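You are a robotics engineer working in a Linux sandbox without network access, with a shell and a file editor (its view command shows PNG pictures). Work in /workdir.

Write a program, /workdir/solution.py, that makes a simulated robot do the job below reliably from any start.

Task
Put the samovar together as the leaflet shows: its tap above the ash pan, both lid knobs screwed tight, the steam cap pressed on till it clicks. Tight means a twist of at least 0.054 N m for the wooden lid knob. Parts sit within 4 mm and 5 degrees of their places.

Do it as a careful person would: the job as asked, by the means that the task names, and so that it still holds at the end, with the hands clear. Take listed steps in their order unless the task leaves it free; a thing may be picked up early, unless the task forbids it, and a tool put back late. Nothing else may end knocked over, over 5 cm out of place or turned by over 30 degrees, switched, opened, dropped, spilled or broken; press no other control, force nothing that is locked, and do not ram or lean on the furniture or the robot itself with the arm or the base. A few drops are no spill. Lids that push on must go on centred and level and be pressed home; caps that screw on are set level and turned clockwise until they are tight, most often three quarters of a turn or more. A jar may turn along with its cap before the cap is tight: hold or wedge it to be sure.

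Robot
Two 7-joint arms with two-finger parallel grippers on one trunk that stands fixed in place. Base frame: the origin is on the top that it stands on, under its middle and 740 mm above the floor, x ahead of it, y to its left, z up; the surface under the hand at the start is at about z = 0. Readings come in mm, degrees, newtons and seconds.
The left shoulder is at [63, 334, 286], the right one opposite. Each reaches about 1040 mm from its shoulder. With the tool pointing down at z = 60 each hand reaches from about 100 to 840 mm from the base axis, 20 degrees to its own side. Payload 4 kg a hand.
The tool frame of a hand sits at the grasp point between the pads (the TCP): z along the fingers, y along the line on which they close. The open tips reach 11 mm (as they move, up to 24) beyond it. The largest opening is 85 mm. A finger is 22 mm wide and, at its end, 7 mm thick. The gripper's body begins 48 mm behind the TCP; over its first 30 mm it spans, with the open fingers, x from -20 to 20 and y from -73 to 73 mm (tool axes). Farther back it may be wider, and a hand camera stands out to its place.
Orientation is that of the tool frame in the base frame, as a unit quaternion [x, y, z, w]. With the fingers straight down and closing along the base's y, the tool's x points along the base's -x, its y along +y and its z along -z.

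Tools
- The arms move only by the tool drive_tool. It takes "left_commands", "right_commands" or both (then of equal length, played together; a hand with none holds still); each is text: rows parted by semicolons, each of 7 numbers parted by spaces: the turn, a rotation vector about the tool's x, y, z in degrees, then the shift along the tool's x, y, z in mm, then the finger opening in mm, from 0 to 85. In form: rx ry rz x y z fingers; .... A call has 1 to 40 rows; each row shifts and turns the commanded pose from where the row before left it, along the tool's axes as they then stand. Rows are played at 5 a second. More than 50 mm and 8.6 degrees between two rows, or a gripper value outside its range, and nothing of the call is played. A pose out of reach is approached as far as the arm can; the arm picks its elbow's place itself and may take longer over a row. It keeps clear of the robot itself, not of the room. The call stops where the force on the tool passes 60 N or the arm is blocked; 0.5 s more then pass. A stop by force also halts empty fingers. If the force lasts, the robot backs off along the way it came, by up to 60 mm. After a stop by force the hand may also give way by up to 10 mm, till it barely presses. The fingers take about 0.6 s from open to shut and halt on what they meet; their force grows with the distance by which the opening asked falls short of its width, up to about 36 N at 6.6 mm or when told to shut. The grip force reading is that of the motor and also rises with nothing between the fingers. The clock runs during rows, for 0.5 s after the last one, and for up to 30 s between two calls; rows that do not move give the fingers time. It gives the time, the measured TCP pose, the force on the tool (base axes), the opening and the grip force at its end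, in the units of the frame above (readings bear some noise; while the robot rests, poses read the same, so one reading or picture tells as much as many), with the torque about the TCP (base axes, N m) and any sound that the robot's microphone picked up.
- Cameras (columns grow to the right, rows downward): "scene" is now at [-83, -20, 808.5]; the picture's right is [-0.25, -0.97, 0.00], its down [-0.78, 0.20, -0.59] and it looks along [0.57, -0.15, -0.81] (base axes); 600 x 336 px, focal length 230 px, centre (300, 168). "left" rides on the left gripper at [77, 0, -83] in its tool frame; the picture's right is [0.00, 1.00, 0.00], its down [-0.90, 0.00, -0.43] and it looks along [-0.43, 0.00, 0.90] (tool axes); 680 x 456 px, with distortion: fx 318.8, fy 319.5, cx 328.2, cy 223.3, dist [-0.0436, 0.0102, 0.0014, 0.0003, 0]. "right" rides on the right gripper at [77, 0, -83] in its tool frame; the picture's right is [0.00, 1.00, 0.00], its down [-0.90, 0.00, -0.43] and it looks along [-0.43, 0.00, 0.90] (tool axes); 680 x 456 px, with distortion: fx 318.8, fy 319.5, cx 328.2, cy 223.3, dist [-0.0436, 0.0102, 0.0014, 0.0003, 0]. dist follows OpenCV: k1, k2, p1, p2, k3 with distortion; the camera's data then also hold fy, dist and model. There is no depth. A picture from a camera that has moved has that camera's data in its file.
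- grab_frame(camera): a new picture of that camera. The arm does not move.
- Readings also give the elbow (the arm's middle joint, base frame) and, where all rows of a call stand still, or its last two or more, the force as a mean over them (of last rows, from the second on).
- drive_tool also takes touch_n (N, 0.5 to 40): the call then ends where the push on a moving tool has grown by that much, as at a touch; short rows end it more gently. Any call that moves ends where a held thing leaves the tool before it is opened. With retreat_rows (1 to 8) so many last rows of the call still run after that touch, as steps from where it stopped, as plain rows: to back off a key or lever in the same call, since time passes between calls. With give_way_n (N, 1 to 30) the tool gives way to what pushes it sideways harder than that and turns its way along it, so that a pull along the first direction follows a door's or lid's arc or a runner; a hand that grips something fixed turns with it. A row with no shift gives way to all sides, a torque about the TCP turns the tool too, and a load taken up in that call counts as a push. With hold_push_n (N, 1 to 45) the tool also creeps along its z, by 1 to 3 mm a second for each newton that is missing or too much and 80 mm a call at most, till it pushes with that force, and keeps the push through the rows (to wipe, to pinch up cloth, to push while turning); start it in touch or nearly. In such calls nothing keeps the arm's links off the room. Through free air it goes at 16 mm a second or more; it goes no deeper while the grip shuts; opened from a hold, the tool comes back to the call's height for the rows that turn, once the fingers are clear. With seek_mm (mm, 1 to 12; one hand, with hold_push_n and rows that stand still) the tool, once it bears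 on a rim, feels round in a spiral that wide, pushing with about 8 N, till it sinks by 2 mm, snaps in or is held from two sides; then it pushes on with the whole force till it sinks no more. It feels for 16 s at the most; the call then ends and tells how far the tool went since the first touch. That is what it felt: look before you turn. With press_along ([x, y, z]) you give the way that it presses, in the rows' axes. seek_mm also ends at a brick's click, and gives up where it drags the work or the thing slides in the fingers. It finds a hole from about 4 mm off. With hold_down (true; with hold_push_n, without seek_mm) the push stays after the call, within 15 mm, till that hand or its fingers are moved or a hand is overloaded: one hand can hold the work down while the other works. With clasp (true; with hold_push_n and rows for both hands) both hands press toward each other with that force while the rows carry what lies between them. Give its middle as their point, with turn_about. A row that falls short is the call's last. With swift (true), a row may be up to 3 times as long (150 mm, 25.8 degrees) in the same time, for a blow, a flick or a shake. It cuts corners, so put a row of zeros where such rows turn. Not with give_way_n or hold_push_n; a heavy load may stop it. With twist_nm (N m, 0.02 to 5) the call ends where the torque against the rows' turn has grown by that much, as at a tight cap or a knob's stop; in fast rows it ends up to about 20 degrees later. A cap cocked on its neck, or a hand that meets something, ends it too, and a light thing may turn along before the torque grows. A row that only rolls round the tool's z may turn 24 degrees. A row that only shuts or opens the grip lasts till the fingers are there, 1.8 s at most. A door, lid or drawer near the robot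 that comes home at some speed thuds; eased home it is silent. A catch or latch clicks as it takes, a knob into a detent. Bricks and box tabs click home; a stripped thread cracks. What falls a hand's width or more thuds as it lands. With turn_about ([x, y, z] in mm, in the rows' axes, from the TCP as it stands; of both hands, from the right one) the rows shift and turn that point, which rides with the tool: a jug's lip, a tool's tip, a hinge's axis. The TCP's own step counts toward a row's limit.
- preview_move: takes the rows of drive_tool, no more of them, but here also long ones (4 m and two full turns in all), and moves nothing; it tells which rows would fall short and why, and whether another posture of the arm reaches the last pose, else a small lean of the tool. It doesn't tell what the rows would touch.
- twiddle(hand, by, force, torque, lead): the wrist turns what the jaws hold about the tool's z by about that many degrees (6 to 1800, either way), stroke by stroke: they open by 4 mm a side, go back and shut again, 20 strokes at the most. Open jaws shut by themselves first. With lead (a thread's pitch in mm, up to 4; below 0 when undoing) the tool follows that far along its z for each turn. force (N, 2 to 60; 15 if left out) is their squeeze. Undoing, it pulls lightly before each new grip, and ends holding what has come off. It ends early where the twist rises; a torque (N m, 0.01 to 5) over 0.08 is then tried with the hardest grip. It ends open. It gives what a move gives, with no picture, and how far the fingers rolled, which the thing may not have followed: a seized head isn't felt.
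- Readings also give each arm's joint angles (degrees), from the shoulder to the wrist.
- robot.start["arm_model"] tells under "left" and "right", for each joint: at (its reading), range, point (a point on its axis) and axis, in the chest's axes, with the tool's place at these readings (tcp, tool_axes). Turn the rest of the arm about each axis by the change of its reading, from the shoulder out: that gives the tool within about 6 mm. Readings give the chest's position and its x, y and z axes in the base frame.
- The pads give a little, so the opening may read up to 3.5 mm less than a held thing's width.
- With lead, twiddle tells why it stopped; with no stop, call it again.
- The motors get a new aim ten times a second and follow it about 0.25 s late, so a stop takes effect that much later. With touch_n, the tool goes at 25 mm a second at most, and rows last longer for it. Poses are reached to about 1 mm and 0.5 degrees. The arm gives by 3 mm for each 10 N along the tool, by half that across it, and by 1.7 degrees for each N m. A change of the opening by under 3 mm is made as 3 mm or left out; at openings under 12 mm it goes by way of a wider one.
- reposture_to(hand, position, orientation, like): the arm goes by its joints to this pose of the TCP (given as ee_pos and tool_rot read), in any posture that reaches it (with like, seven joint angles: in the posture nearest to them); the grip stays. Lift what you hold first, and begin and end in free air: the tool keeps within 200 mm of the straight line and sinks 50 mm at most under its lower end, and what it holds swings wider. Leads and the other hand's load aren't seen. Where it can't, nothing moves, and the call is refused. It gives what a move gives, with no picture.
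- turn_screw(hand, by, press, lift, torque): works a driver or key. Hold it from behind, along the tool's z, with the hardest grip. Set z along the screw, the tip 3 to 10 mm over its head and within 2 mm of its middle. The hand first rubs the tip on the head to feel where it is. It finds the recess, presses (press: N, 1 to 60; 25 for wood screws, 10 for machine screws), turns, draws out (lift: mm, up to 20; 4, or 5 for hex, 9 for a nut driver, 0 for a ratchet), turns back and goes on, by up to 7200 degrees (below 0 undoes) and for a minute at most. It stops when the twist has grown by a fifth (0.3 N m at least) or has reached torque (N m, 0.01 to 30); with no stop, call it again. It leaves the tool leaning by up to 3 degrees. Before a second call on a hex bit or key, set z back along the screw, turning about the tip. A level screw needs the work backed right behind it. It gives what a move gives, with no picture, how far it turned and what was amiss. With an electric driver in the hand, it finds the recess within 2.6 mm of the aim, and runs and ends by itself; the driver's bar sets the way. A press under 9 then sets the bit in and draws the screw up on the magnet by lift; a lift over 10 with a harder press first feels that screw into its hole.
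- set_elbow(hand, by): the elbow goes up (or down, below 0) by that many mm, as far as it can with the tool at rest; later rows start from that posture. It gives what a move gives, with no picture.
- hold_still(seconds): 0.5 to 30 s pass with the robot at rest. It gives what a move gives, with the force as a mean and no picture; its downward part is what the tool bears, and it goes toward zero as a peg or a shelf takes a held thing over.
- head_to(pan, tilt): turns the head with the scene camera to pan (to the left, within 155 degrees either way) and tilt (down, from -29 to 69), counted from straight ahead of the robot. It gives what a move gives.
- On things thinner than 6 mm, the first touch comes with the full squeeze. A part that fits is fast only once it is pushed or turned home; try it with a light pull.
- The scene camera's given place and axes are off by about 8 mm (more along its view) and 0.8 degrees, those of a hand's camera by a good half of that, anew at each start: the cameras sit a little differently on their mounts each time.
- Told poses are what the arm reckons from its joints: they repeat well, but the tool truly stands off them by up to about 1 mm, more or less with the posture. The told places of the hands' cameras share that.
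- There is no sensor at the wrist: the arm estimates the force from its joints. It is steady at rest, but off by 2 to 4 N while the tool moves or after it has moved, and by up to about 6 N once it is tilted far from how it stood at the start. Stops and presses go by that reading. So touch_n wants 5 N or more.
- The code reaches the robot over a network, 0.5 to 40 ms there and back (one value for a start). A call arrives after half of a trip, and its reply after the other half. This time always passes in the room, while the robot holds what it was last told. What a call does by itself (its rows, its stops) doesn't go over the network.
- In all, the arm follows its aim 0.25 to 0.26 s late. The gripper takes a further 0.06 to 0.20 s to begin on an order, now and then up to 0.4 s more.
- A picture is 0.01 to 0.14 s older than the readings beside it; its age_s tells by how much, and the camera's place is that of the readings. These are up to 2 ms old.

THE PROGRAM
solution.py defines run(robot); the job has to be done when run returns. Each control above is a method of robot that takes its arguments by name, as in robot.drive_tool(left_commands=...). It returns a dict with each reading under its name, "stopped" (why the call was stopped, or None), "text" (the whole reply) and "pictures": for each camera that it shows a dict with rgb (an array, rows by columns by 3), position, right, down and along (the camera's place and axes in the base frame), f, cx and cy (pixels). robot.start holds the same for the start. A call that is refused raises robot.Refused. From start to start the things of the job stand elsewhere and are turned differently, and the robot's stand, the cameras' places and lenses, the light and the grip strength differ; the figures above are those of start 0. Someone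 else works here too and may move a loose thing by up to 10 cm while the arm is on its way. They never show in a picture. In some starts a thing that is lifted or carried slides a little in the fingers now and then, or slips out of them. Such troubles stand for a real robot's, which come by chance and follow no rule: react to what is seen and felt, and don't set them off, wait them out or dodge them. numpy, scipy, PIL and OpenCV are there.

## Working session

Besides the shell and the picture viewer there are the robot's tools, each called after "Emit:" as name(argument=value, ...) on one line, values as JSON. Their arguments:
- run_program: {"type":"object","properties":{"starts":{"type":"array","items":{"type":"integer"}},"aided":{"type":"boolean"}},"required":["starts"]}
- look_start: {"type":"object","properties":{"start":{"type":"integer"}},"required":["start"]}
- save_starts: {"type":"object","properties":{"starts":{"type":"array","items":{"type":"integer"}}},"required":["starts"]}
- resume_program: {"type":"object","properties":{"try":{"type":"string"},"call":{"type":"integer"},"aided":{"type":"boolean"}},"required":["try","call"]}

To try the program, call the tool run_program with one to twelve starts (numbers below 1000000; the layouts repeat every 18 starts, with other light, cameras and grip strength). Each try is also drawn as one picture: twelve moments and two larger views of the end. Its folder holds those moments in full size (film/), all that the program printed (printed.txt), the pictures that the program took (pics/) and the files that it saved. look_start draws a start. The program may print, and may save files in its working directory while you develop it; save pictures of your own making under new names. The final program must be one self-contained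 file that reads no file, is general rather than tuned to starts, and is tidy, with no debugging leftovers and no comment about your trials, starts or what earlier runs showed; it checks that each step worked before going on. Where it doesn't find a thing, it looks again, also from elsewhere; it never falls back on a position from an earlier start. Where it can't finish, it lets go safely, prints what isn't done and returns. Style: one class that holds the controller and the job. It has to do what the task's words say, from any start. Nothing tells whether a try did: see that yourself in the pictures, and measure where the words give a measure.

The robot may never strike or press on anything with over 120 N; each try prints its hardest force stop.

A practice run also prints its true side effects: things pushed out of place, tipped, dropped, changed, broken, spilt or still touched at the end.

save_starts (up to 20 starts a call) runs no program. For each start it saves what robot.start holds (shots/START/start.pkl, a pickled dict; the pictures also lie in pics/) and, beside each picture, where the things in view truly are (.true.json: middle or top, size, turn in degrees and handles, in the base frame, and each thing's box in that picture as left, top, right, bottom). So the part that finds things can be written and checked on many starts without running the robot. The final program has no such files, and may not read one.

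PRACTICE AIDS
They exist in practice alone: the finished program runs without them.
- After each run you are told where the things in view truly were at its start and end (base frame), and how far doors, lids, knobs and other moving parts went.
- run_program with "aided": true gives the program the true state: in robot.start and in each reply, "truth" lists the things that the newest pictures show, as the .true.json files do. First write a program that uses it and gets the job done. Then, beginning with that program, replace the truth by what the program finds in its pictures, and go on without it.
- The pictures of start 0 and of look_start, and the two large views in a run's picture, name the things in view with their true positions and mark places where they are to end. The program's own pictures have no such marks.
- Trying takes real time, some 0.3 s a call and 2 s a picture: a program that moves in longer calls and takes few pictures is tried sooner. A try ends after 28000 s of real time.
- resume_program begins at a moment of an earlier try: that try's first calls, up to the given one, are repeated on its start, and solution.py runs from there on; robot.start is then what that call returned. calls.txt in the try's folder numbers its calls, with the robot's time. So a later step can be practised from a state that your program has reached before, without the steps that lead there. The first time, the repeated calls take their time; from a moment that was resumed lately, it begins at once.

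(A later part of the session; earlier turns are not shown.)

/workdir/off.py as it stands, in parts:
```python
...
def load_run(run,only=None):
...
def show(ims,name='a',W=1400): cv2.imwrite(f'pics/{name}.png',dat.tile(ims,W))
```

```bash
cd /workdir && cat src/f_job.py
```

```text
# ---------------------------------------------------------------- the controller and the job

STANDING = np.array([5, 5, 1, 0, 0, 5])
SEATED = np.array([3, 3, 3, 2, 2, 4])
PECKS = [np.zeros(2)] + [radius * np.array([np.cos(angle), np.sin(angle)]) for radius, count in ((1, 5), (2, 9))
                         for angle in np.arange(count) * 4 * np.pi / count]


class Setback(Exception):
    """Something went wrong that another attempt may mend."""


class SamovarAssembler:
    def __init__(self, robot):
        self.robot, self.state = robot, robot.start
        self.opening = dict.fromkeys(HANDS, 85.0)
        self.mounts = {hand: Record(change=np.zeros(6)) for hand in HANDS}
        kinds = {'foot': 'foot', 'leaflet': 'leaflet', **{s.name: s.kind for s in STEPS}}
        self.parts = {name: Record(name=name, kind=kind, body=body_of(kind), pose=None, seated=name == 'foot')
                      for name, kind in kinds.items()}
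        self.aim = {hand: self.tool(hand) for hand in HANDS}
        self.held = None
        self.stack_views = []

    # ------------------------------------------------------------ moving

    def tool(self, hand):
        pose = frame(self.state[hand + '_ee_pos'])
        pose[:3, :3] = Rotation.from_quat(self.state[hand + '_tool_rot']).as_matrix()
        return pose

    def drive(self, hand, steps, **options):
        """Play steps, each a pose relative to the one before; tells whether the call was stopped."""
        rows = [' '.join('%.3f' % v for v in [*turn_of(s), *s[:3, 3], self.opening[hand]]) for s in steps]
        self.state = self.robot.drive_tool(**{hand + '_commands': ';'.join(rows)}, **options)
        aim = reduce(np.matmul, steps, self.aim[hand])
        astray = self.state['stopped'] or np.linalg.norm((aim - self.tool(hand))[:3, 3]) > 3
        self.aim[hand] = self.tool(hand) if astray else aim
        return self.state['stopped']

    def glide(self, hand, goal, pace=25.0, **options):
        """Move straight to a pose nearby, by so many mm a row; tells whether the call was stopped."""
        change = inverse(self.aim[hand]) @ goal
        shift, turn = change[:3, 3], turn_of(change)
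        count = int(np.clip(np.ceil(max(np.linalg.norm(shift) / pace, np.linalg.norm(turn) / 7)), 1, 39))
        poses = [frame(shift * share, turn * share) for share in np.linspace(0, 1, count + 1)]
        return self.drive(hand, [inverse(a) @ b for a, b in zip(poses, poses[1:])] + [np.eye(4)], **options)

    def jaws(self, hand, opening):
        self.opening[hand] = opening
        self.drive(hand, [np.eye(4)])
        return self.state[hand + '_width']

    def obstacles(self, *ignored):
        """A search tree of points on the things around, and on the robot's posts."""
        posts = [lathe([(0, 0), (radius, 0), (radius, height), (0, height)], (x, y, 0)).rows[::12, :3] for
                 x, y, radius, height in ((0, 0, 45, 130), (-110, 0, 30, 800), (60, 330, 55, 220), (60, -330, 55, 220))]
        things = [carry(p.pose, p.body.rough if p.name == 'leaflet' else p.body.skin) for p in self.parts.values()
                  if p.pose is not None and not any(p is other for other in (*ignored, self.held and self.held.part))]
        return cKDTree(np.vstack(posts + things))

    def room_at(self, hand, angles, obstacles):
        """How much room the arm, its hand and their load have at these angles, up to 40 mm."""
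        pose, links = arm_at(hand, angles)
        points = hand_body(round(self.state[hand + '_width'])).rough
        if self.held and self.held.hand == hand:
            points = np.vstack([points, carry(self.held.pose, self.held.part.body.rough)])
        points = carry(pose, points)
        return min(40, points[:, 2].min() - 8, obstacles.query(points, distance_upper_bound=40)[0].min(),
                   obstacles.query(links[4:], distance_upper_bound=105)[0].min() - 65)

    def travel(self, hand, goal):
        """Go to a pose by the joints, by way of higher postures where things are in the way."""
        here, (there, margin) = np.array(self.state[hand + '_joint angles']), joint_angles(hand, goal)
        if margin < 1:
            raise Setback('a pose is out of reach')
        obstacles = self.obstacles()
        needed = min(28, 0.7 * self.room_at(hand, here, obstacles), 0.7 * self.room_at(hand, there, obstacles))
        ups, downs = higher_postures(hand, here), higher_postures(hand, there)

        @lru_cache(maxsize=None)
        def is_clear(a, b):
            between = np.linspace(a, b, int(np.abs(np.subtract(a, b)) @ [4, 4, 3, 3, 2, 2, 1] / 6) + 2)
            return all(self.room_at(hand, angles, obstacles) >= needed for angles in between)

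        for up, down in sorted(product(range(len(ups)), range(len(downs))), key=sum):
            way = [*ups[:up + 1], *downs[down::-1]]
            if all(is_clear(a, b) for a, b in zip(way, way[1:])):
                break
        else:
            raise Setback('there is no clear way')
        for angles in way[1:]:
            pose = goal if angles is way[-1] else arm_at(hand, angles)[0]
            self.state = self.robot.reposture_to(hand=hand, position=pose[:3, 3].tolist(), like=list(angles),
                                                 orientation=Rotation.from_matrix(pose[:3, :3]).as_quat().tolist())
            self.aim[hand] = self.tool(hand) if self.state['stopped'] else pose
            if self.state['stopped']:
                raise Setback('the arm was stopped: ' + self.state['stopped'])

    def park(self, hand):
        goal = pointing_down((300, 540 * np.sign(SHOULDER[hand][1]), 380), 180)
        if np.linalg.norm(self.tool(hand)[:3, 3] - goal[:3, 3]) > 20:
            self.travel(hand, goal)

    def make_way_for(self, hand):
        self.park(HANDS[hand == HANDS[0]])

    # ------------------------------------------------------------ seeing

    def look(self, hand):
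        change, tool = self.mounts[hand].change, self.tool(hand)
        picture = {**self.robot.grab_frame(camera=hand)['pictures'][hand], 'position': carry(tool, CAMERA)}
        view = make_view(picture, frame(change[:3], change[3:]))
        view.hand, view.tool = hand, tool
        view.screens = [(hand_body(round(self.state[hand + '_width'])), view.tool)]
        if self.held and self.held.hand == hand:
            self.held.part.pose = view.tool @ self.held.pose
        return view

    def scenery(self, *ignored):
        return [(p.body, p.pose) for p in self.parts.values()
                if p.pose is not None and p.name != 'leaflet' and not any(p is other for other in ignored)]

    def look_around(self, hand, part, yaws, lean=-5):
        """Views of a part from close by, from about these sides."""
        top = carry(part.pose, part.body.rough)[:, 2].max()
        point = np.r_[part.pose[:2, 3], max(top - 25, (top + part.pose[2, 3]) / 2)]
        obstacles, views = self.obstacles(), []
        for yaw in yaws:
            for distance, turn, more in product((175, 215, 270), (0, 25, -25, 50, -50), (0, -15, 15, -30)):
                pose = looking_at(point, distance + 0.4 * np.ptp(part.body.rough[:, 0]), yaw + turn, lean + more)
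                angles, margin = joint_angles(hand, pose)
                if margin > 3 and self.room_at(hand, angles, obstacles) > 30:
                    self.travel(hand, pose)
                    self.drive(hand, [np.eye(4)])
                    views.append(self.look(hand))
                    break
        return views

    def measure(self, part, views, leeway=STANDING, reach=4.5):
        """Fit a part's pose to the views, starting from where it is thought to be."""
        others = self.scenery(part)
        pose, _ = best_shift(views, part.body, part.pose, reach, others)
        found = fit([track(part.body, pose, leeway)], views, others, (2, 1.5, 1, 1, 0.8, 0.8))
        part.pose = found.pose
        return found

    def calibrate(self, hand, views):
        """Find how the camera sits on the hand, from views of the parts from several sides."""
        self.make_way_for(hand)
        views = views + self.look_around(hand, self.parts['foot'], (45, 135, 225, 315), -15)
        parts = [p for p in self.parts.values() if p.pose is not None and p.name != 'leaflet']
        tracks = [track(p.body, p.pose, STANDING) for p in parts]
        fit(tracks, views, scales=(18, 8, 4, 2, 1.5, 1, 1, 0.8), mount=self.mounts[hand])
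        for part, found in zip(parts, tracks):
            part.pose = found.pose
        return tracks

    # ------------------------------------------------------------ choosing grips

    def goal_of(self, step):
        base, yaw = self.parts[step.base].pose, yaw_of(self.parts['foot'].pose)
        return upright(carry(upright(base[:3, 3], yaw_of(base)), step.seat[:3, 3]), yaw)

    def cost_at(self, hand, pose, opening, obstacles, rise):
        """How awkward it is to stand at the pose and rise from it; infinite where that cannot be done."""
        reached = [joint_angles(hand, raised(pose, height)) for height in (0, rise)]
        margin = min(margin for _, margin in reached)
        if margin < 4 or np.abs(reached[0][0] - reached[1][0]).max() > 60:
            return np.inf
        links = arm_at(hand, reached[0][0])[1][4:]
        points = carry(pose, hand_body(round(opening)).skin[::3])
        room = min(15, points[:, 2].min() - 5, obstacles.query(links)[0].min() - 75,
                   *[obstacles.query(points + UP * height, distance_upper_bound=15)[0].min() for height in (0, 20, 40)])
        return np.inf if room < 3.5 else 40 / room + 40 / min(margin, 25)

    def plan(self, step, goal, rise, hands=HANDS):
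        """The hand, grip and turn of the goal with which the part is best taken from where it is to the goal."""
        part = self.parts[step.name]
        obstacles, costs = self.obstacles(part), {}

        def cost(hand, pose, opening, height):
            key = (hand, *np.round(pose[:3] * [10, 10, 10, 1]).ravel())
            if key not in costs:
                costs[key] = self.cost_at(hand, pose, opening, obstacles, height)
            return costs[key]

        best = Record(cost=np.inf)
        for grip, hand in product(sorted(step.grips, key=lambda g: abs(g.lean)), hands):
            total = abs(grip.lean) / 4 + 2 * HANDS.index(hand)
            if total + 8 >= best.cost:
                continue
            total += cost(hand, part.pose @ grip.pose, grip.opening, 55)
            for spin in step.spins if total + 4 < best.cost else ():
                spun = goal @ upright((0, 0, 0), spin)
                whole = total + cost(hand, spun @ grip.pose, min(grip.opening, grip.width + 8), rise)
                if whole < best.cost:
                    best = Record(cost=whole, hand=hand, grip=grip, spin=spin)
        return best if best.cost < np.inf else None

    def rise_over_stack(self, goal):
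        top = max(carry(p.pose, p.body.rough)[:, 2].max() for p in self.parts.values() if p.seated)
        return top + 22 - goal[2, 3]

    # ------------------------------------------------------------ taking and placing

    def heading(self, hand, pose=None):
        """The tool's yaw, counted so that a plain difference is what the wrist has to turn."""
        pose = self.tool(hand) if pose is None else pose
        bearing = np.degrees(np.arctan2(*(pose[:3, 3] - SHOULDER[hand])[1::-1]))
        return bearing + (yaw_of(pose @ frame(turn=(0, 180, 0))) - bearing) % 360

    def other_side(self, hand, pose, toward):
        """A yaw a good quarter turn from the pose's, on the side of another yaw if the wrist allows."""
        yaw = self.heading(hand, pose)
        bearing = np.degrees(np.arctan2(*(pose[:3, 3] - SHOULDER[hand])[1::-1]))
        return min((yaw - 100, yaw + 100), key=lambda side: abs(side - toward) + 999 * (abs(side - bearing - 180) > 165))

    def take(self, step, hand, grip):
        part = self.parts[step.name]
        views = self.look_around(hand, part, [self.other_side(hand, part.pose @ grip.pose, self.heading(hand))])
        self.measure(part, views, STANDING * [1, 1, 0.3, 1, 1, 1])
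        top = carry(part.pose, part.body.rough)[:, 2].max()
        above = top + 45 - (part.pose @ grip.pose)[2, 3]
        self.travel(hand, raised(part.pose @ grip.pose, above))
        self.drive(hand, [np.eye(4)])
        views.append(self.look(hand))
        found = self.measure(part, views)
        self.note('take', part, found)
        self.opening[hand] = grip.opening
        self.glide(hand, raised(part.pose @ grip.pose, above - 15), 4)
        if self.glide(hand, part.pose @ grip.pose, 5, touch_n=8):
            raise Setback('the fingers met something')
        width = self.jaws(hand, 0)
        view = self.look(hand)
        found = fit([track(part.body, part.pose, [1, 2, 0.2, 1, 0.3, 2], view.tool)], [view], self.scenery(part),
                    (2, 1.5, 1, 1, 0.8))
        self.note('grip %.1f' % width, part, found)
        self.held = Record(part=part, hand=hand, grip=grip, pose=inverse(view.tool) @ found.pose, width=width)
        self.check_load(view)
        self.glide(hand, raised(self.aim[hand], 55), 8)

    def check_load(self, view):
        held = self.held
        found = fit([track(held.part.body, view.tool @ held.pose, [3, 0.5, 3, 1, 4, 1], view.tool)], [view], (),
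                    (2, 1.5, 1, 1, 0.8))
        self.note('load %.1f' % self.state[held.hand + '_width'], held.part, found)

    def bring(self, step, spin):
        hand = self.held.hand
        goal = self.goal_of(step)
        way = goal[:3, :3] @ step.way
        end = goal @ upright((0, 0, 0), spin) @ inverse(self.held.pose)
        front = moved(end, -way * (step.depth + 5) + UP * (way[2] == 0))
        self.travel(hand, raised(moved(end, (front - end)[:3, 3] * [1, 1, 0]), self.rise_over_stack(goal)))
        if self.aim[hand][2, 3] > front[2, 3] + 25:
            self.glide(hand, raised(front, 15), 12)
        self.glide(hand, front, 5, touch_n=8)
        self.check_load(self.look(hand))
        return end, way

    def insert(self, step, hand, end, way):
        level = way[2] == 0
        for offset in PECKS:
            aside = np.cross(way, UP) * offset[0] + UP * (0.9 + offset[1] / 2) if level else np.r_[offset, 0]
            self.glide(hand, moved(end, aside - way * (step.depth + 2.5)), 4)
            self.glide(hand, moved(end, aside + way * (0.5 if level else 4)), 1.5, touch_n=5)
            short = (end - self.tool(hand))[:3, 3] @ way
            self.note('insert', self.held.part, short=(self.tool(hand) - end)[:3, 3])
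            if short < min(step.depth / 2, 4.5):
                return
            self.glide(hand, moved(self.aim[hand], -way * (step.depth + 2.5 - short)), 4)
        raise Setback('it does not go in')

    def let_go(self, step):
        hand, part, grip = self.held.hand, self.held.part, self.held.grip
        part.pose = self.tool(hand) @ self.held.pose
        self.jaws(hand, min(grip.opening, grip.width + 8))
        self.held = None
        self.withdraw(hand, part)

    def withdraw(self, hand, part):
        top = max(carry(p.pose, p.body.rough)[:, 2].max() for p in (part, *self.stack()))
        self.glide(hand, raised(self.aim[hand], max(top + 50 - self.aim[hand][2, 3], 40)), 10)
        self.jaws(hand, 85)

    def stack(self):
        return [part for part in self.parts.values() if part.seated]

    def assemble(self, step):
        part, base = self.parts[step.name], self.parts[step.base]
        goal = self.goal_of(step)
        plan = self.plan(step, goal, self.rise_over_stack(goal))
        hand = plan.hand
        self.make_way_for(hand)
        if not self.stack_views or self.stack_views[0].hand != hand:
            self.stack_views = self.look_around(hand, base, (130, 230))
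        self.note('base', base, self.measure(base, self.stack_views, STANDING if base.name == 'foot' else SEATED))
        self.take(step, hand, plan.grip)
        self.seat(step, hand, *self.bring(step, plan.spin))
        self.stack_views = [self.look(hand)]
        self.stack_views += self.look_around(hand, part, [self.other_side(hand, self.tool(hand), 180)])
        self.note('seated', part, self.measure(part, self.stack_views, SEATED))
        part.seated = True

    def seat(self, step, hand, end, way):
        self.insert(step, hand, end, way)
        self.let_go(step)


def run(robot):
    SamovarAssembler(robot).run()
```

```bash
cd /workdir && cat dev.py x3.py build.py off.py ln.sh lg.py fake.py
```

```text
# ================================================================ practice only
import pickle, base64, time
np.set_printoptions(precision=1, suppress=True, linewidth=200)
TRUE = {'samovar foot': 'foot', 'fire grate': 'grate', 'samovar boiler': 'boiler', 'flue pipe': 'flue pipe', 'boiler lid': 'lid',
        'teapot crown': 'crown', 'porcelain teapot': 'teapot', 'tea strainer': 'strainer', 'teapot lid': 'teapot lid', 'ash pan': 'ash pan',
        'tap plug': 'tap plug', 'wooden lid knob': 'knob', 'steam cap': 'steam cap', 'samovar leaflet': 'leaflet'}
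OFFSET = {'boiler': (0, -27.7), 'teapot': (-1.7, 0)}
def true_pose(t):
    kind = TRUE[t['name']]
    return upright([*t['centre'][:2], t['foot_top_z'][0]], t['yaw']) @ frame([*-np.array(OFFSET.get(kind, (0, 0))), 0])
class Spy:
    def __init__(s, robot, n=0): s.r, s.n, s.start, s.Refused, s.truth, s.log = robot, n, robot.start, robot.Refused, [], []; s.wall = {}; s.cpu = []; s.c0 = time.process_time()
    def __getattr__(s, k):
        def call(**kw):
            s.n += 1; t0 = time.time(); s.cpu.append(time.process_time() - s.c0)
            try: r = getattr(s.r, k)(**kw)
            except s.Refused as e:
                print('REFUSED', s.n, k, str(e)[:150]); raise
            s.wall[k] = s.wall.get(k, 0) + time.time() - t0; s.c0 = time.process_time()
            if r.get('truth'): s.truth = r['truth']
            s.log.append('%d %s %s -> %s' % (s.n, k, str(kw)[:260], r['text'][:1600] if k != 'grab_frame' else ''))
            return r
        return call
class Dev(SamovarAssembler):
    loud = True
    def __init__(s, robot):
        super().__init__(Spy(robot)); s.shots = []; s.lines = []
    def say(s, *a):
        line = ' '.join(str(x) for x in (s.robot.n, *a)); s.lines.append(line)
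        if s.loud: print(line)
    def note(s, what, part, found=None, **more):
        out = [what, part.name]
        if found is not None:
            out += ['%.2f/%d' % (found.score, found.seen), found.change]
            ts = [t for t in s.robot.truth if TRUE.get(t['name']) == part.kind]
            if ts:
                t = min(ts, key=lambda t: np.linalg.norm(true_pose(t)[:3, 3] - found.pose[:3, 3])); T = true_pose(t)
                out += ['err', (found.pose - T)[:3, 3], '%.1f' % wrap(yaw_of(found.pose) - t['yaw']), 'tilt', t['tilt']]
        for k, v in more.items(): out += [k, v]
        if found is None and s.held: out += ['F', s.state[s.held.hand + '_ft_force'], str(s.state['stopped'])[:30]]
        s.say(*out)
    def look(s, hand):
        v = super().look(hand); v.n = s.robot.n
        s.shots.append(dict(n=s.robot.n, hand=hand, tool=v.tool, w=s.state[hand + '_width'], mount=s.mounts[hand].change.copy(), truth=s.robot.truth,
                            poses={k: p.pose for k, p in s.parts.items()}, held=s.held and s.held.part.name))
        return v
    def from_truth(s, truth):
        knobs = sorted([t for t in truth if t['name'] == 'wooden lid knob'], key=lambda t: t['centre'][1])
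        for t in truth:
            k = TRUE.get(t['name'])
            if k and k != 'knob': s.parts[k].pose = true_pose(t)
        if len(knobs) == 2:
            for k, t in zip(('left knob', 'right knob'), knobs): s.parts[k].pose = true_pose(t)
    def mark(s):
        pickle.dump(dict(n=s.robot.n, aim=s.aim, opening=s.opening, mounts={h: m.change for h, m in s.mounts.items()},
                         parts={k: {a: b for a, b in vars(p).items() if a != 'body'} for k, p in s.parts.items()},
                         held=s.held and dict(vars(s.held), part=s.held.part.name)), open('state%03d.pkl' % s.robot.n, 'wb'))
    def restore(s):
        d = pickle.loads(base64.b64decode(STATE)); s.robot.n = d['n']; s.opening = d['opening']
        for h, m in d['mounts'].items(): s.mounts[h].change = m
        for k, p in d['parts'].items(): vars(s.parts[k]).update(p)
        s.held = d['held'] and Record(**dict(d['held'], part=s.parts[d['held']['part']]))
        s.state = s.robot.r.start; s.aim = d.get('aim', s.aim)
    def finish(s):
        s.say('wall', {k: round(v) for k, v in s.robot.wall.items()}, 'cpu', round(sum(s.robot.cpu)), 'at', time.strftime('%H:%M:%S'))
        pickle.dump(s.shots, open('shots.pkl', 'wb')); open('log.txt', 'w').write('\n'.join(s.robot.log)); open('lines.txt', 'w').write('\n'.join(s.lines))
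def run(robot):
    d = Dev(robot)
    try:
        if STATE: d.restore()
        experiment(d)
    except Exception:
        import traceback; print(traceback.format_exc()[-900:])
    finally: d.finish()
def prepare(d, hands=('left', 'right')):
    d.from_truth(d.robot.start['truth'])
    views = {}
    for h in HANDS:
        T = d.tool(h)
        if T[2, 3] < 330: d.glide(h, raised(T, 335 - T[2, 3]))
    for h in hands:
        d.make_way_for(h); sg = np.sign(SHOULDER[h][1]); views[h] = []
        for x, y, yaw in ((420, 430, 180 + 70 * sg), (600, 230, 180), (520, 60, 180 - 80 * sg)) + ((330, 60, 180 - 80 * sg),) * (d.tag == 5):
            d.travel(h, pointing_down((x, sg * y, 335), yaw)); views[h].append(d.look(h)); d.from_truth(d.robot.truth)
    for h in hands[::-1]:
        tr = d.calibrate(h, views[h]); d.say('mount', h, d.mounts[h].change.round(2).tolist(), [round(float(t.score), 2) for t in tr if t.seen > 30])
    d.mark()
def rest(d):
    t = d.state['text']; return ' '.join(l for l in t.split('\n') if l and not l.startswith(('left_', 'right_', 'time_s', 'chest', 'head', 'right joints', 'left joints')))[:400]
def tell(d, h, what, end):
    d.say(what, 't', d.state['time_s'], (d.tool(h) - end)[:3, 3], 'yaw %.0f' % wrap(d.heading(h) - d.heading(h, end)), 'F', d.state[h + '_ft_force'], 'Tz', d.state[h + '_wrist_torque'][2], 'w', d.state[h + '_width'], rest(d))
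def seat(d, step, h, end, way):
    part = d.parts[step.name]
    if step.kind == 'knob':
        d.glide(h, raised(end, -2), 1, touch_n=5); tell(d, h, 'down', end)
        if d.tag in (0, 8, 5) and step.name == 'left knob' and d.tag == 0:
            for i in range(3):
                d.state = d.robot.twiddle(hand=h, by=540, force=15, torque=0.075, lead=1.5); tell(d, h, 'twiddle', end); d.aim[h] = d.tool(h); d.opening[h] = d.state[h + '_width']; d.look(h)
        elif d.tag in (0, 2):
            d.jaws(h, 29); d.drive(h, [frame(turn=(0, 0, -20))] * 2)
            for i in range(9):
                d.jaws(h, 18)
                stop = d.drive(h, [frame(turn=(0, 0, 8))] * 10, twist_nm=0.065, **({'hold_push_n': 3} if step.name == 'right knob' else {})); tell(d, h, 'stroke', end)
                d.jaws(h, 29)
                d.look(h); d.say([(t['centre'], t['yaw'], t['foot_top_z']) for t in d.robot.truth if t['name'] == 'wooden lid knob' and np.linalg.norm(np.array(t['centre']) - end[:3, 3]) < 40])
                back = wrap(d.heading(h, end) + 40 - d.heading(h, d.aim[h])); d.drive(h, [frame(turn=(0, 0, -back / 4))] * 4)
    elif step.name == 'steam cap':
        d.glide(h, raised(end, -2), 1, touch_n=5); tell(d, h, 'down', end)
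        for f in (12, 20, 30, 40):
            d.glide(h, raised(end, -14), 1, touch_n=f); tell(d, h, 'press %d' % f, end)
            if 'click' in d.state['text']: break
    else: d.insert(step, h, end, way)
    d.let_go(step)
Dev.seat = seat
def experiment(d):
    foot = [t for t in d.robot.start['truth'] if t['name'] == 'samovar foot'][0]['centre']
    d.tag = {506: 0, 474: 2, 502: 8, 378: 5}.get(int(foot[0]), 6) if int(foot[1]) != -153 else 6
    d.loud = False; S = {s.name: s for s in STEPS}
    prepare(d, ('right',) if d.tag in (0, 2) else ('left', 'right'))
    names = {0: ['left knob', 'right knob', 'steam cap'], 2: ['steam cap', 'left knob', 'right knob'], 6: ['teapot', 'strainer', 'teapot lid']}.get(d.tag, [n for n in S if 'knob' not in n])
    for n in names:
        if d.tag == 6: d.parts[S[n].base].seated = True
        try: d.assemble(S[n])
        except Setback as e:
            d.say('SETBACK', n, e)
            if d.held: d.let_go(S[n])
        d.mark()
    d.loud = True
"""build.py [experiment.py [state.pkl]] : no arguments makes the final file"""
import sys,glob,base64
s=''.join(open(f).read() for f in sorted(glob.glob('src/*.py')))
if len(sys.argv)>1:
    s+=open('dev.py').read()+'\nSTATE = %r\n'%(base64.b64encode(open(sys.argv[2],'rb').read()).decode() if len(sys.argv)>2 else '')+open(sys.argv[1]).read()
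compile(s,'solution.py','exec'); open('solution.py','w').write(s); print(len(s.splitlines()),'lines')
"""offline helpers: from off import *"""
import glob,json,pickle,time,re
for f in sorted(glob.glob('src/*.py')): exec(open(f).read())
STATE=''; exec(open('dev.py').read().split('class Spy')[0])
import dat
np.set_printoptions(precision=2,suppress=True,linewidth=200)
def mount_of(c): return frame(c[:3],c[3:])
def load_run(run,only=None):
    shots=pickle.load(open(f'runs/{run}/shots.pkl','rb'))
    files=sorted([f for f in glob.glob(f'runs/{run}/pics/*.png') if not f.split('/')[-1].startswith('000_') and 'scene' not in f],key=lambda f:int(f.split('/')[-1].split('_')[0]))[-len(shots):]
    V={}
    for s,f in zip(shots,files):
        if only is not None and s['n'] not in only: continue
        p=json.load(open(f[:-4]+'.json')); p['position']=carry(s['tool'],CAMERA); p['rgb']=cv2.imread(f)[...,::-1]
        v=make_view(p,mount_of(s['mount'])); v.hand=s['hand']; v.tool=s['tool']; v.screens=[(hand_body(round(s['w'])),s['tool'])]; v.s=s; v.n=s['n']; V[s['n']]=v
    return V
def truths(*lists):
    out={}
    for l in lists:
        for t in l or []:
            k=TRUE.get(t['name'])
            if k=='knob': k='knob%d'%min([i for i in range(9) if 'knob%d'%i not in out or np.linalg.norm(out['knob%d'%i][:2,3]-t['centre'][:2])<5])
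            if k: out[k]=true_pose(t)
    return out
def kind_of(k): return 'knob' if 'knob' in k else k
def overlay(v,items,focus=None,W=None,margin=12):
    """items: (body,pose) list; focus: index of the item to zoom on"""
    P=[]
    for i,(b,T) in enumerate(items):
        idx,w=shown_edges(v,b,T,[x for j,x in enumerate(items) if j!=i]); P.append((project(v,carry(T,b.rows[idx,:3])),w))
    lo,hi,k=np.zeros(2),v.size-1.,1
    if focus is not None and len(P[focus][0]): lo=P[focus][0].min(0)-margin; hi=P[focus][0].max(0)+margin
    if W: k=W/(hi-lo).max()
    im=cv2.warpAffine(v.rgb[...,::-1].copy(),np.array([[-k,0,hi[0]*k],[0,-k,hi[1]*k]]),tuple(((hi-lo)*k).astype(int).tolist()),flags=cv2.INTER_CUBIC)
    for px,w in P:
        for p,ww in zip((hi-px)*k,w): cv2.circle(im,tuple(np.round(p*8).astype(int).tolist()),7,(255,0,255) if ww==1 else (255,255,0),-1,cv2.LINE_AA,3)
    cv2.putText(im,str(getattr(v,'n','')),(2,12),0,.45,(0,0,255)); return im
def show(ims,name='a',W=1400): cv2.imwrite(f'pics/{name}.png',dat.tile(ims,W))
#!/bin/bash
# ln.sh RUN [regex]
grep -E "${2:-.}" runs/$1/lines.txt | sed 's/stopped in row/row/; s/(right hand).*//; s/(left hand).*//; s/  */ /g; s/\[ /[/g; s/ \]/]/g; s/-0\. /0 /g; s/\. / /g; s/\.\]/]/g' | cut -c1-${3:-170}
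"""lg.py RUN FROM TO : compact call log"""
import re,sys,numpy as np
np.set_printoptions(precision=1,suppress=True,linewidth=200)
txt=open(f'runs/{sys.argv[1]}/log.txt').read(); hand='right'
for m in re.finditer(r'^(\d+) (\w+) (\{.*?) -> (.*?)(?=^\d+ \w+ \{|\Z)',txt,re.S|re.M):
    n=int(m[1]); h=re.search(r"'(left|right)",m[3]); hand=h[1] if h else hand
    if not int(sys.argv[2])<=n<=int(sys.argv[3]) or m[2]=='grab_frame': continue
    g=lambda k:(re.search(hand+'_'+k+r': (.*)',m[4]) or [0,''])[1]
    rest=' '.join(l for l in m[4].split('\n') if l and not re.match(r'(left_|right_|time_s|chest|head)',l))
    a=re.search(r"position': (\[.*?\])",m[3]); a=np.array(eval(a[1])) if a else m[3][20:66] if m[2]=='drive_tool' else ''
    print(n,m[2][:5],a,(re.search(r'time_s: (\S+)',m[4]) or [0,''])[1],g('ee_pos'),'F',g('ft_force'),'T',g('wrist_torque'),'w',g('width'),rest[:200])
"""a kinematic stand-in to catch plain bugs: python fake.py START"""
import sys,pickle,json,glob,os,numpy as np,time
src=open('solution.py').read(); exec(src)
st=sys.argv[1]; S=pickle.load(open(f'shots/{st}/start.pkl','rb')); truth=[]
for f in glob.glob(f'shots/{st}/pics/*.true.json'):
    for t in json.load(open(f))['things']:
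        if not any(t['name']==u['name'] and t['centre']==u['centre'] for u in truth): truth.append(t)
class Fake:
    class Refused(Exception): pass
    def __init__(s): s.start=dict(S,truth=truth); s.s=dict(s.start)
    def put(s,h,T,q=None):
        s.s=dict(s.s); s.s[h+'_ee_pos']=T[:3,3].tolist(); s.s[h+'_tool_rot']=Rotation.from_matrix(T[:3,:3]).as_quat().tolist()
        if q is None:
            q,m=joint_angles(h,T); assert m>0,('reach',T)
        s.s[h+'_joint angles']=list(q); return s.s
    def T(s,h): return frame(s.s[h+'_ee_pos'],Rotation.from_quat(s.s[h+'_tool_rot']).as_rotvec(degrees=True))
    def drive_tool(s,**k):
        h='left' if 'left_commands' in k else 'right'; T=s.T(h)
        for r in k[h+'_commands'].split(';'):
            v=[float(x) for x in r.split()]; T=T@frame(v[3:6],v[:3])
        s.put(h,T); s.s[h+'_width']=v[6]; return s.s
    def reposture_to(s,hand,position,orientation,like): return s.put(hand,frame(position,Rotation.from_quat(orientation).as_rotvec(degrees=True)),like)
    def hold_still(s,seconds): return s.s
    def grab_frame(s,camera):
        P=s.T(camera)@frame((77,0,-83),(-20,-20,88.37)); p=dict(S['pictures'][camera],position=P[:3,3],right=P[:3,0],down=P[:3,1],along=P[:3,2]); p['rgb']=p['rgb']*0
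        return dict(pictures={camera:p},text='',truth=truth)
os.makedirs('/tmp/fake',exist_ok=True); os.chdir('/tmp/fake'); t=time.time()
best_shift=lambda views,body,pose,*a,**k:(pose,1)
Dev.say=lambda s,*a: print(*a) if a[0] in ("SETBACK","seated") else 0
Fake.twiddle=lambda s,**k:s.s
run(Fake()); print(time.time()-t)
```

```bash
cd /workdir && ls runs runs/011_start8 runs/011_start8/film runs/011_start5/pics | head -150; cat dat.py
```

```text
runs:
002_start1
004_start0
005_start0
006_start0
007_start0
008_start0
008_start10
008_start11
008_start16
008_start2
008_start21
008_start23
008_start35
008_start41
008_start5
008_start6
008_start8
009_start0
010_start0
010_start2
010_start6
010_start8
011_start0
011_start2
011_start5
011_start6
011_start8

runs/011_start5/pics:
000_left.json
000_left.png
000_right.json
000_right.png
000_scene.json
000_scene.png
006_left.json
006_left.png
008_left.json
008_left.png
011_left.json
011_left.png
013_left.json
013_left.png
018_right.json
018_right.png
020_right.json
020_right.png
023_right.json
023_right.png
025_right.json
025_right.png
029_right.json
029_right.png
033_right.json
033_right.png
037_right.json
037_right.png
041_right.json
041_right.png
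047_left.json
047_left.png
050_left.json
050_left.png
054_left.json
054_left.png
058_left.json
058_left.png
064_right.json
064_right.png
068_right.json
068_right.png
071_right.json
071_right.png
075_right.json
075_right.png
079_right.json
079_right.png
085_right.json
085_right.png
092_right.json
092_right.png
096_right.json
096_right.png
101_left.json
101_left.png
104_left.json
104_left.png
108_left.json
108_left.png
111_left.json
111_left.png
116_left.json
116_left.png
121_left.json
121_left.png
128_left.json
128_left.png
131_left.json
131_left.png
136_right.json
136_right.png
140_right.json
140_right.png
143_right.json
143_right.png
146_right.json
146_right.png
151_right.json
151_right.png
156_right.json
156_right.png
163_right.json
163_right.png
166_right.json
166_right.png
171_left.json
171_left.png
174_left.json
174_left.png
177_left.json
177_left.png
181_left.json
181_left.png
185_left.json
185_left.png
190_left.json
190_left.png
197_left.json
197_left.png
201_left.json
201_left.png
205_left.json
205_left.png
208_left.json
208_left.png
212_left.json
212_left.png
219_left.json
219_left.png
225_left.json
225_left.png
228_left.json
228_left.png
233_right.json
233_right.png
236_right.json
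236_right.png
239_right.json
239_right.png
import numpy as np,pickle,glob,cv2
from scipy.spatial.transform import Rotation as Rot
np.set_printoptions(precision=2,suppress=True,linewidth=160)
def load(run):
    V=[pickle.load(open(f,'rb')) for f in sorted(glob.glob(f'runs/{run}/v*.pkl'))]
    try: R,c,x=pickle.load(open(f'runs/{run}/ba.pkl','rb'))
    except FileNotFoundError: R=None
    for i,v in enumerate(V):
        if R is None: v['R']=np.array([v['right'],v['down'],v['along']]).T; v['c']=np.array(v['position'])
        else: v['R']=R[i]; v['c']=c[i]
    return V
def proj(v,X):
    Y=(X-v['c'])@v['R']; x=Y[...,0]/Y[...,2]; y=Y[...,1]/Y[...,2]; k=v.get('dist',np.zeros(5)); r=x*x+y*y
    d=1+k[0]*r+k[1]*r*r
    return np.stack([v['f']*(x*d+2*k[2]*x*y+k[3]*(r+2*x*x))+v['cx'], v.get('fy',v['f'])*(y*d+2*k[3]*x*y+k[2]*(r+2*y*y))+v['cy']],-1)
def plane(v,o,e1,e2,a,b,k=5):
    u,w=np.meshgrid(np.arange(a[0],a[1],1/k),np.arange(b[1],b[0],-1/k))
    q=proj(v,np.array(o)+u[...,None]*np.array(e1)+w[...,None]*np.array(e2)).astype(np.float32)
    im=cv2.remap(v['rgb'][...,::-1].copy(),q[...,0],q[...,1],cv2.INTER_CUBIC); g=im.copy()
    for t in range(-300,300,10):
        if a[0]<=t<a[1]: x=int(round((t-a[0])*k)); cv2.line(g,(x,0),(x,9999),(255,0,0),1)
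        if b[0]<t<=b[1]: y=int(round((b[1]-t)*k)); cv2.line(g,(0,y),(9999,y),(255,0,0),1)
    im=cv2.addWeighted(im,.7,g,.3,0)
    for t in range(-300,300,10):
        if a[0]<=t<a[1]: cv2.putText(im,str(t),(int((t-a[0])*k)-8,12),0,.35,(0,0,255),1)
        if b[0]<t<=b[1]: cv2.putText(im,str(t),(0,int((b[1]-t)*k)+4),0,.35,(0,0,255),1)
    return im
def side(v,o,a,b,k=5):
    d=np.array(o)-v['c']; d[2]=0; d/=np.linalg.norm(d)
    return plane(v,o,[d[1],-d[0],0],[0,0,1],a,b,k)
def tile(ims,W=1400):
    rows=[];cur=[]
    for im in ims:
        if cur and sum(i.shape[1] for i in cur)+im.shape[1]>W: rows.append(cur);cur=[]
        cur.append(im)
    rows.append(cur);out=[]
    for r in rows:
        h=max(i.shape[0] for i in r); x=np.hstack([np.pad(i,((0,h-i.shape[0]),(0,0),(0,0))) for i in r]); out.append(x)
    w=max(x.shape[1] for x in out)
    return np.vstack([np.pad(x,((0,0),(0,w-x.shape[1]),(0,0))) for x in out])
```

View /workdir/start0/pics/000_scene.png

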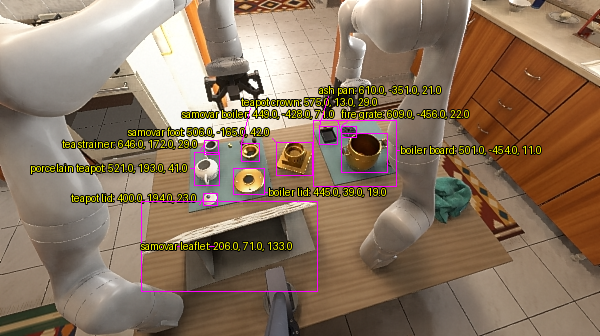

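```bash
cd /workdir && ls runs/011_start8 runs/011_start8/film; ./ln.sh 011_start8 'boiler|SETBACK' ; grep -n "" runs/011_start8/calls.txt | sed -n 1,3p
```

```text
runs/011_start8:
calls.txt
film
film.png
lines.txt
log.txt
pics
printed.txt
shots.pkl
solution.py
state040.pkl
state071.pkl
state095.pkl
state119.pkl
state145.pkl
state171.pkl
state198.pkl
state226.pkl
state253.pkl
state277.pkl
state301.pkl
state326.pkl

runs/011_start8/film:
00_0s.png
01_41s.png
02_70s.png
03_93s.png
04_129s.png
05_169s.png
06_212s.png
07_262s.png
08_329s.png
09_413s.png
10_512s.png
11_630s.png
101 take boiler 0.65/1215 [-0.2 -0.2 -0.3 0 0 0.3] err [0.5 -0.5 0] 0.3 tilt 0
105 grip 4.0 boiler 0.55/436 [0.3 1.2 0 0.2 0.3 -0.5] err [0.7 -0.8 0.4] 0.8 tilt 0
105 load 4.0 boiler 0.58/439 [0.1 0.2 -0.4 -0.2 0 -0.1] err [0.1 -0.9 0.6] 0.9 tilt 0
110 load 4.0 boiler 0.49/446 [0.2 0.2 -0.7 -0.4 -0.1 0.2] err [0.6 -0.8 2.5] 0.8 tilt 1
112 insert boiler short [-1 0.6 1.2] F [-2.2, -0.9, -4.5] row 12 
119 seated boiler 0.12/1222 [-0.1 0.1 0.2 0 0.3 -0.2] err [94 106.5 135.9] -5.1 tilt 66
119 base boiler 0.12/1212 [0 -0.1 0.1 -0.1 0.1 -0] err [94.1 106.4 136] -5.1 tilt 66
145 base boiler 0.10/910 [-0.2 0.1 0.1 0 0.1 0.2] err [95.3 111.1 136.1] -5.0 tilt 66
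171 base boiler 0.11/957 [-0.5 -0.1 -0.3 0.1 0.4 0.6] err [99.3 110.9 135.8] -4.4 tilt 66
1:1 3.0 s drive_tool
2:2 14.2 s reposture_to
3:3 24.8 s reposture_to
```

```bash
cd /workdir && python lg.py 011_start8 107 119 | cut -c1-260; python -c "
from off import *
V=load_run('011_start8',only=[110,116,119])
for n,v in V.items(): print(n,[ (t['name'],t['centre'],t['tilt']) for t in v.s['truth'] if 'boiler' in t['name']])
show([v.rgb[::-1,::-1,::-1].copy() for v in V.values()])
"
```

```text
107 repos [ 445.1 -202.2  297.3] 244.2 [444.7, -201.4, 297.3] F [-1.8, 0.6, -6.2] T [-0.04, 0.11, 0.08] w 4.0 
108 repos [ 445.1 -202.2  237.3] 245.5 [445.0, -201.9, 237.2] F [-1.2, 0.8, -5.0] T [-0.19, 0.28, 0.02] w 4.0 
109 drive 0.000 -0.000 0.000 0.019 -0.664 4.561 0.000;0. 247.3 [445.0, -202.1, 214.2] F [-0.6, -1.0, -4.4] T [0.13, 0.22, 0.01] w 4.0 right joints allow a turn about the tool's z of: [140.0, -340.0]
111 drive 0.000 0.000 0.000 0.010 -0.360 2.474 0.000;0.0 248.3 [445.4, -202.1, 211.7] F [-0.8, -1.1, -4.2] T [0.03, 0.27, 0.0] w 4.0 right joints allow a turn about the tool's z of: [140.0, -340.0]
112 drive 0.000 -0.000 0.000 0.006 -0.205 1.408 0.000;0. 251.2 [444.1, -201.6, 198.5] F [-2.2, -0.9, -4.5] T [0.2, -0.03, -0.02] w 4.0 right joints allow a turn about the tool's z of: [140.0, -340.0] stopped in row 12 (right hand): the force on the tool change
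113 drive 0.000 0.000 0.000 0.000 0.000 0.000 11.000'} 252.3 [444.5, -202.1, 199.3] F [-2.6, -0.9, 0.7] T [0.13, -0.04, -0.01] w 11.2 right joints allow a turn about the tool's z of: [140.0, -340.0]
114 drive 0.000 -0.000 0.000 -0.034 1.342 -9.507 11.000; 254.0 [445.9, -202.1, 247.1] F [-1.9, -0.7, 0.8] T [0.06, -0.3, -0.03] w 10.8 right joints allow a turn about the tool's z of: [140.0, -330.0]
115 drive 0.000 0.000 0.000 0.000 0.000 0.000 85.000'} 255.3 [445.9, -202.1, 246.8] F [-1.9, -0.6, 0.7] T [0.08, -0.3, -0.02] w 84.9 right joints allow a turn about the tool's z of: [140.0, -330.0]
117 repos [ 511.6 -189.5  323.4] 261.2 [511.7, -189.4, 323.5] F [-0.8, -0.8, -0.2] T [0.09, -0.09, -0.05] w 84.9 
118 drive 0.000 0.000 0.000 0.000 0.000 0.000 85.000'} 261.9 [511.7, -189.5, 323.5] F [-0.8, -0.9, 0.0] T [0.11, -0.11, -0.06] w 84.9 right joints allow a turn about the tool's z of: [220.0, -220.0]
110 [('samovar boiler', [528.0, -189.0, 149.0], 1), ('boiler lid', [435.0, 15.0, 19.0], 0), ('boiler board', [511.0, -458.0, 11.0], 0)]
116 [('samovar boiler', [435.0, -292.0, 82.0], 65), ('boiler lid', [435.0, 15.0, 19.0], 0), ('boiler board', [511.0, -458.0, 11.0], 0)]
119 [('samovar boiler', [433.0, -291.0, 82.0], 66), ('boiler lid', [435.0, 15.0, 19.0], 0), ('boiler board', [511.0, -458.0, 11.0], 0)]
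```

View /workdir/pics/a.png

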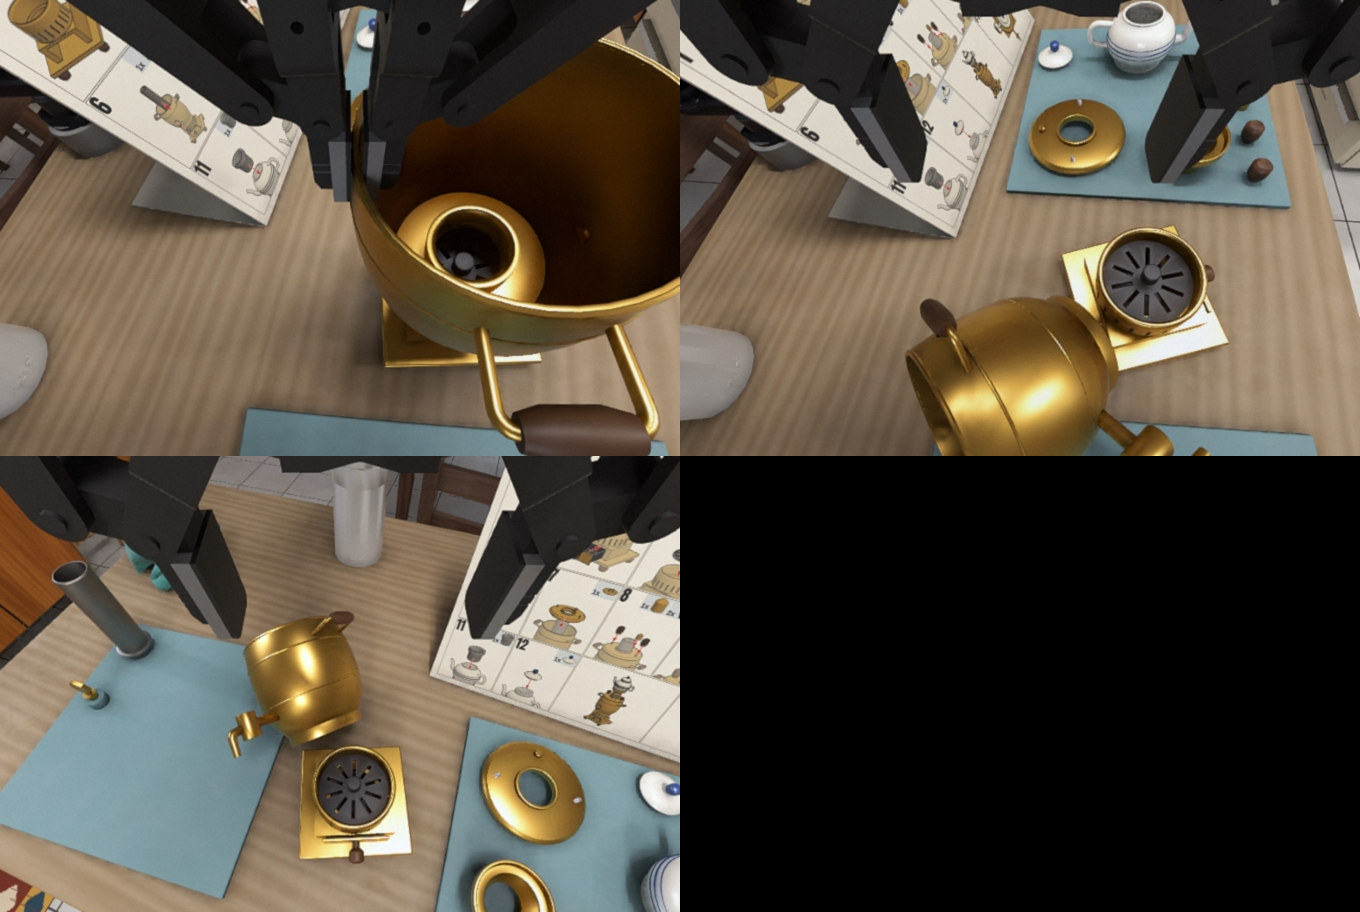

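```bash
cd /workdir && ls runs/011_start5/*.pkl; ./ln.sh 011_start5 'seated|teapot|cap' ; grep -A12 -E "^[0-9]+ twiddle" runs/011_start0/log.txt | grep -vE "^left|^chest|^head" | head -60; grep -E "^[0-9]+ twiddle" -A26 runs/011_start0/log.txt | grep -iE "roll|stop|stroke"
```

```text
runs/011_start5/shots.pkl
runs/011_start5/state044.pkl
runs/011_start5/state075.pkl
runs/011_start5/state106.pkl
runs/011_start5/state137.pkl
runs/011_start5/state169.pkl
runs/011_start5/state194.pkl
runs/011_start5/state233.pkl
runs/011_start5/state268.pkl
runs/011_start5/state299.pkl
runs/011_start5/state330.pkl
runs/011_start5/state354.pkl
runs/011_start5/state378.pkl
75 seated ash pan 0.53/126 [0 0.6 -1.2 -0.4 -0.5 0.1] err [-0.8 0.6 -0.7] 0.3 tilt 0
106 seated grate 0.37/237 [-0.3 0.1 0.4 0.1 0.6 0] err [-0.6 0.4 0.6] 0.2 tilt 0
137 seated boiler 0.63/1177 [0.1 0.2 -0.4 0.5 0 0.5] err [0.7 0.5 0.8] 0.9 tilt 0
169 seated tap plug 0.55/118 [0.7 -0.4 3.4 -0.6 -0.1 -0.1] err [0.1 -0.8 1.6] 0.3 tilt 0
194 seated flue pipe 0.83/393 [-0.3 0.1 -0.1 0.3 -0.1 -0.3] err [0.2 0 -0.1] 2.1 tilt 0
233 seated lid 0.61/533 [-0.3 0.1 -0.4 -0.2 0.3 0.4] err [0.8 0.3 0.7] 0.6 tilt 0
246 take steam cap 0.67/64 [0.1 0.5 0.4 0 0 0.2] err [-0.8 0.8 0.8] -0.1 tilt 0
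250 grip 14.8 steam cap 0.51/15 [-0.8 0.3 0 0 0 0] err [-0.7 0.6 0.9] -7.1 tilt 1
250 load 14.8 steam cap 0.53/15 [-0.1 0 0.1 -0.1 -0.1 -0] err [-0.9 0.6 0.8] -7.1 tilt 1
256 load 14.8 steam cap 0.57/15 [0.4 -0.1 -1.2 0.1 0.7 -0] err [0.1 -0.4 1.3] -6.9 tilt 1
268 seated steam cap 0.36/38 [-0.6 -0.2 -1.2 0 0.2 -0.1] err [-1 0.1 -6.4] -7.9 tilt 0
299 seated crown 0.61/592 [0 -0.2 0.4 0.4 -0.3 0.1] err [0.9 0.3 0.9] 0.2 tilt 0
312 take teapot 0.58/754 [0.1 0 0.5 0 0 -0.1] err [1.3 -1.7 1.5] -0.1 tilt 0
316 grip 8.0 teapot 0.35/410 [-0.2 0.6 -0.1 0.1 0.1 -0.5] err [1.2 -0.6 1.7] 0.3 tilt 0
316 load 8.0 teapot 0.39/418 [-0.1 0 -1 0.2 -0.7 0.2] err [0.6 -0.1 1.9] 0.2 tilt 0
321 load 8.0 teapot 0.12/408 [0 0 0 0 0.3 0] err [-0.7 -1.1 23.6] -0.6 tilt 9
323 insert teapot short [0.7 0.1 0.6] F [1.1, -0.7, -1.6] row 8 
330 seated teapot 0.61/762 [-0.2 0.1 0.4 0.1 -0.3 -0.7] err [-0.4 -1.3 1.5] 0.3 tilt 0
330 base teapot 0.61/764 [0.1 0 0 0 -0.1 -0] err [-0.4 -1.3 1.5] 0.3 tilt 0
354 seated strainer 0.67/249 [-0.2 -0.7 0.2 -0.4 0.4 0] err [-0.4 -0.6 1.2] 0.0 tilt 0
360 take teapot lid 0.85/219 [0.2 -0.1 0.3 0 0 -0] err [-0.1 0.5 0.7] -0.1 tilt 0
364 grip 13.9 teapot lid 0.76/78 [-0.4 0.1 0 -0.2 0 -0] err [-0.1 0 0.7] -0.1 tilt 0
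364 load 13.9 teapot lid 0.74/79 [-0.2 0 -0.1 -0.1 0.4 0] err [-0.2 -0.1 0.8] -0.1 tilt 0
369 load 13.9 teapot lid 0.58/84 [-0.4 0.1 0 -0.4 0.8 -0] err [0.1 -0.7 0.6] 0.2 tilt 0
371 insert teapot lid short [0.2 -0.2 0] F [-1.0, -0.5, -0.6] row 10 
378 seated teapot lid 0.60/173 [0.2 0.8 0.7 0.4 0.5 0.1] err [-0.1 -0.1 1.2] 0.3 tilt 0
44 twiddle {'hand': 'right', 'by': 540, 'force': 15, 'torque': 0.075, 'lead': 1.5} -> time_s: 133.4
right_ee_pos: [443.3, -7.5, 55.3]
right_tool_rot: [-0.69, 0.724, -0.003, -0.001]
right_ft_force: [-0.3, -0.8, 0.1]
--
46 twiddle {'hand': 'right', 'by': 540, 'force': 15, 'torque': 0.075, 'lead': 1.5} -> time_s: 177.6
right_ee_pos: [443.6, -6.2, 54.7]
right_tool_rot: [-0.69, 0.724, -0.001, -0.003]
right_ft_force: [-1.0, 0.3, -0.7]
--
48 twiddle {'hand': 'right', 'by': 540, 'force': 15, 'torque': 0.075, 'lead': 1.5} -> time_s: 227.7
right_ee_pos: [444.2, -6.0, 54.0]
right_tool_rot: [0.953, 0.304, -0.002, 0.007]
right_ft_force: [0.7, -0.9, -0.8]
fingers rolled: 540.0
strokes: 4
fingers rolled: 540.0
strokes: 4
fingers rolled: 461.0
strokes: 5
stopped: the twist at the wrist rose to the torque asked for
```

```bash
cd /workdir && cat runs/011_start0/printed.txt | tail -30 | cut -c1-400; ./ln.sh 011_start0 'twiddle|down' 300
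```

```text
160 wall {'drive_tool': 475, 'reposture_to': 426, 'grab_frame': 53, 'twiddle': 722} cpu 11 at 13:01:28
43 down t 98.7 [0.5 -0.3 4.7] yaw -0 F [-0.2, -0.7, 0.3] Tz 0.07 w 20.0 row 13 
44 twiddle t 133.4 [-0.9 0.7 3.8] yaw 180 F [-0.3, -0.8, 0.1] Tz -0.06 w 30.5 fingers rolled: 540.0 strokes: 4
46 twiddle t 177.6 [-0.6 2 3.2] yaw 180 F [-1.0, 0.3, -0.7] Tz 0.02 w 29.2 fingers rolled: 540.0 strokes: 4
48 twiddle t 227.7 [0 2.2 2.5] yaw -52 F [0.7, -0.9, -0.8] Tz -0.18 w 29.2 fingers rolled: 461.0 strokes: 5 stopped: the twist at the wrist rose to the torque asked for
72 down t 272.1 [-0.1 0 -1.6] yaw -0 F [0.0, 0.4, -0.2] Tz 0.09 w 20.0 
149 down t 373.0 [0 0.1 -1.6] yaw -0 F [-1.5, 0.3, -0.6] Tz 0.15 w 14.9 
160 wall {'drive_tool': 475, 'reposture_to': 426, 'grab_frame': 53, 'twiddle': 722} cpu 11 at 13:01:28
```

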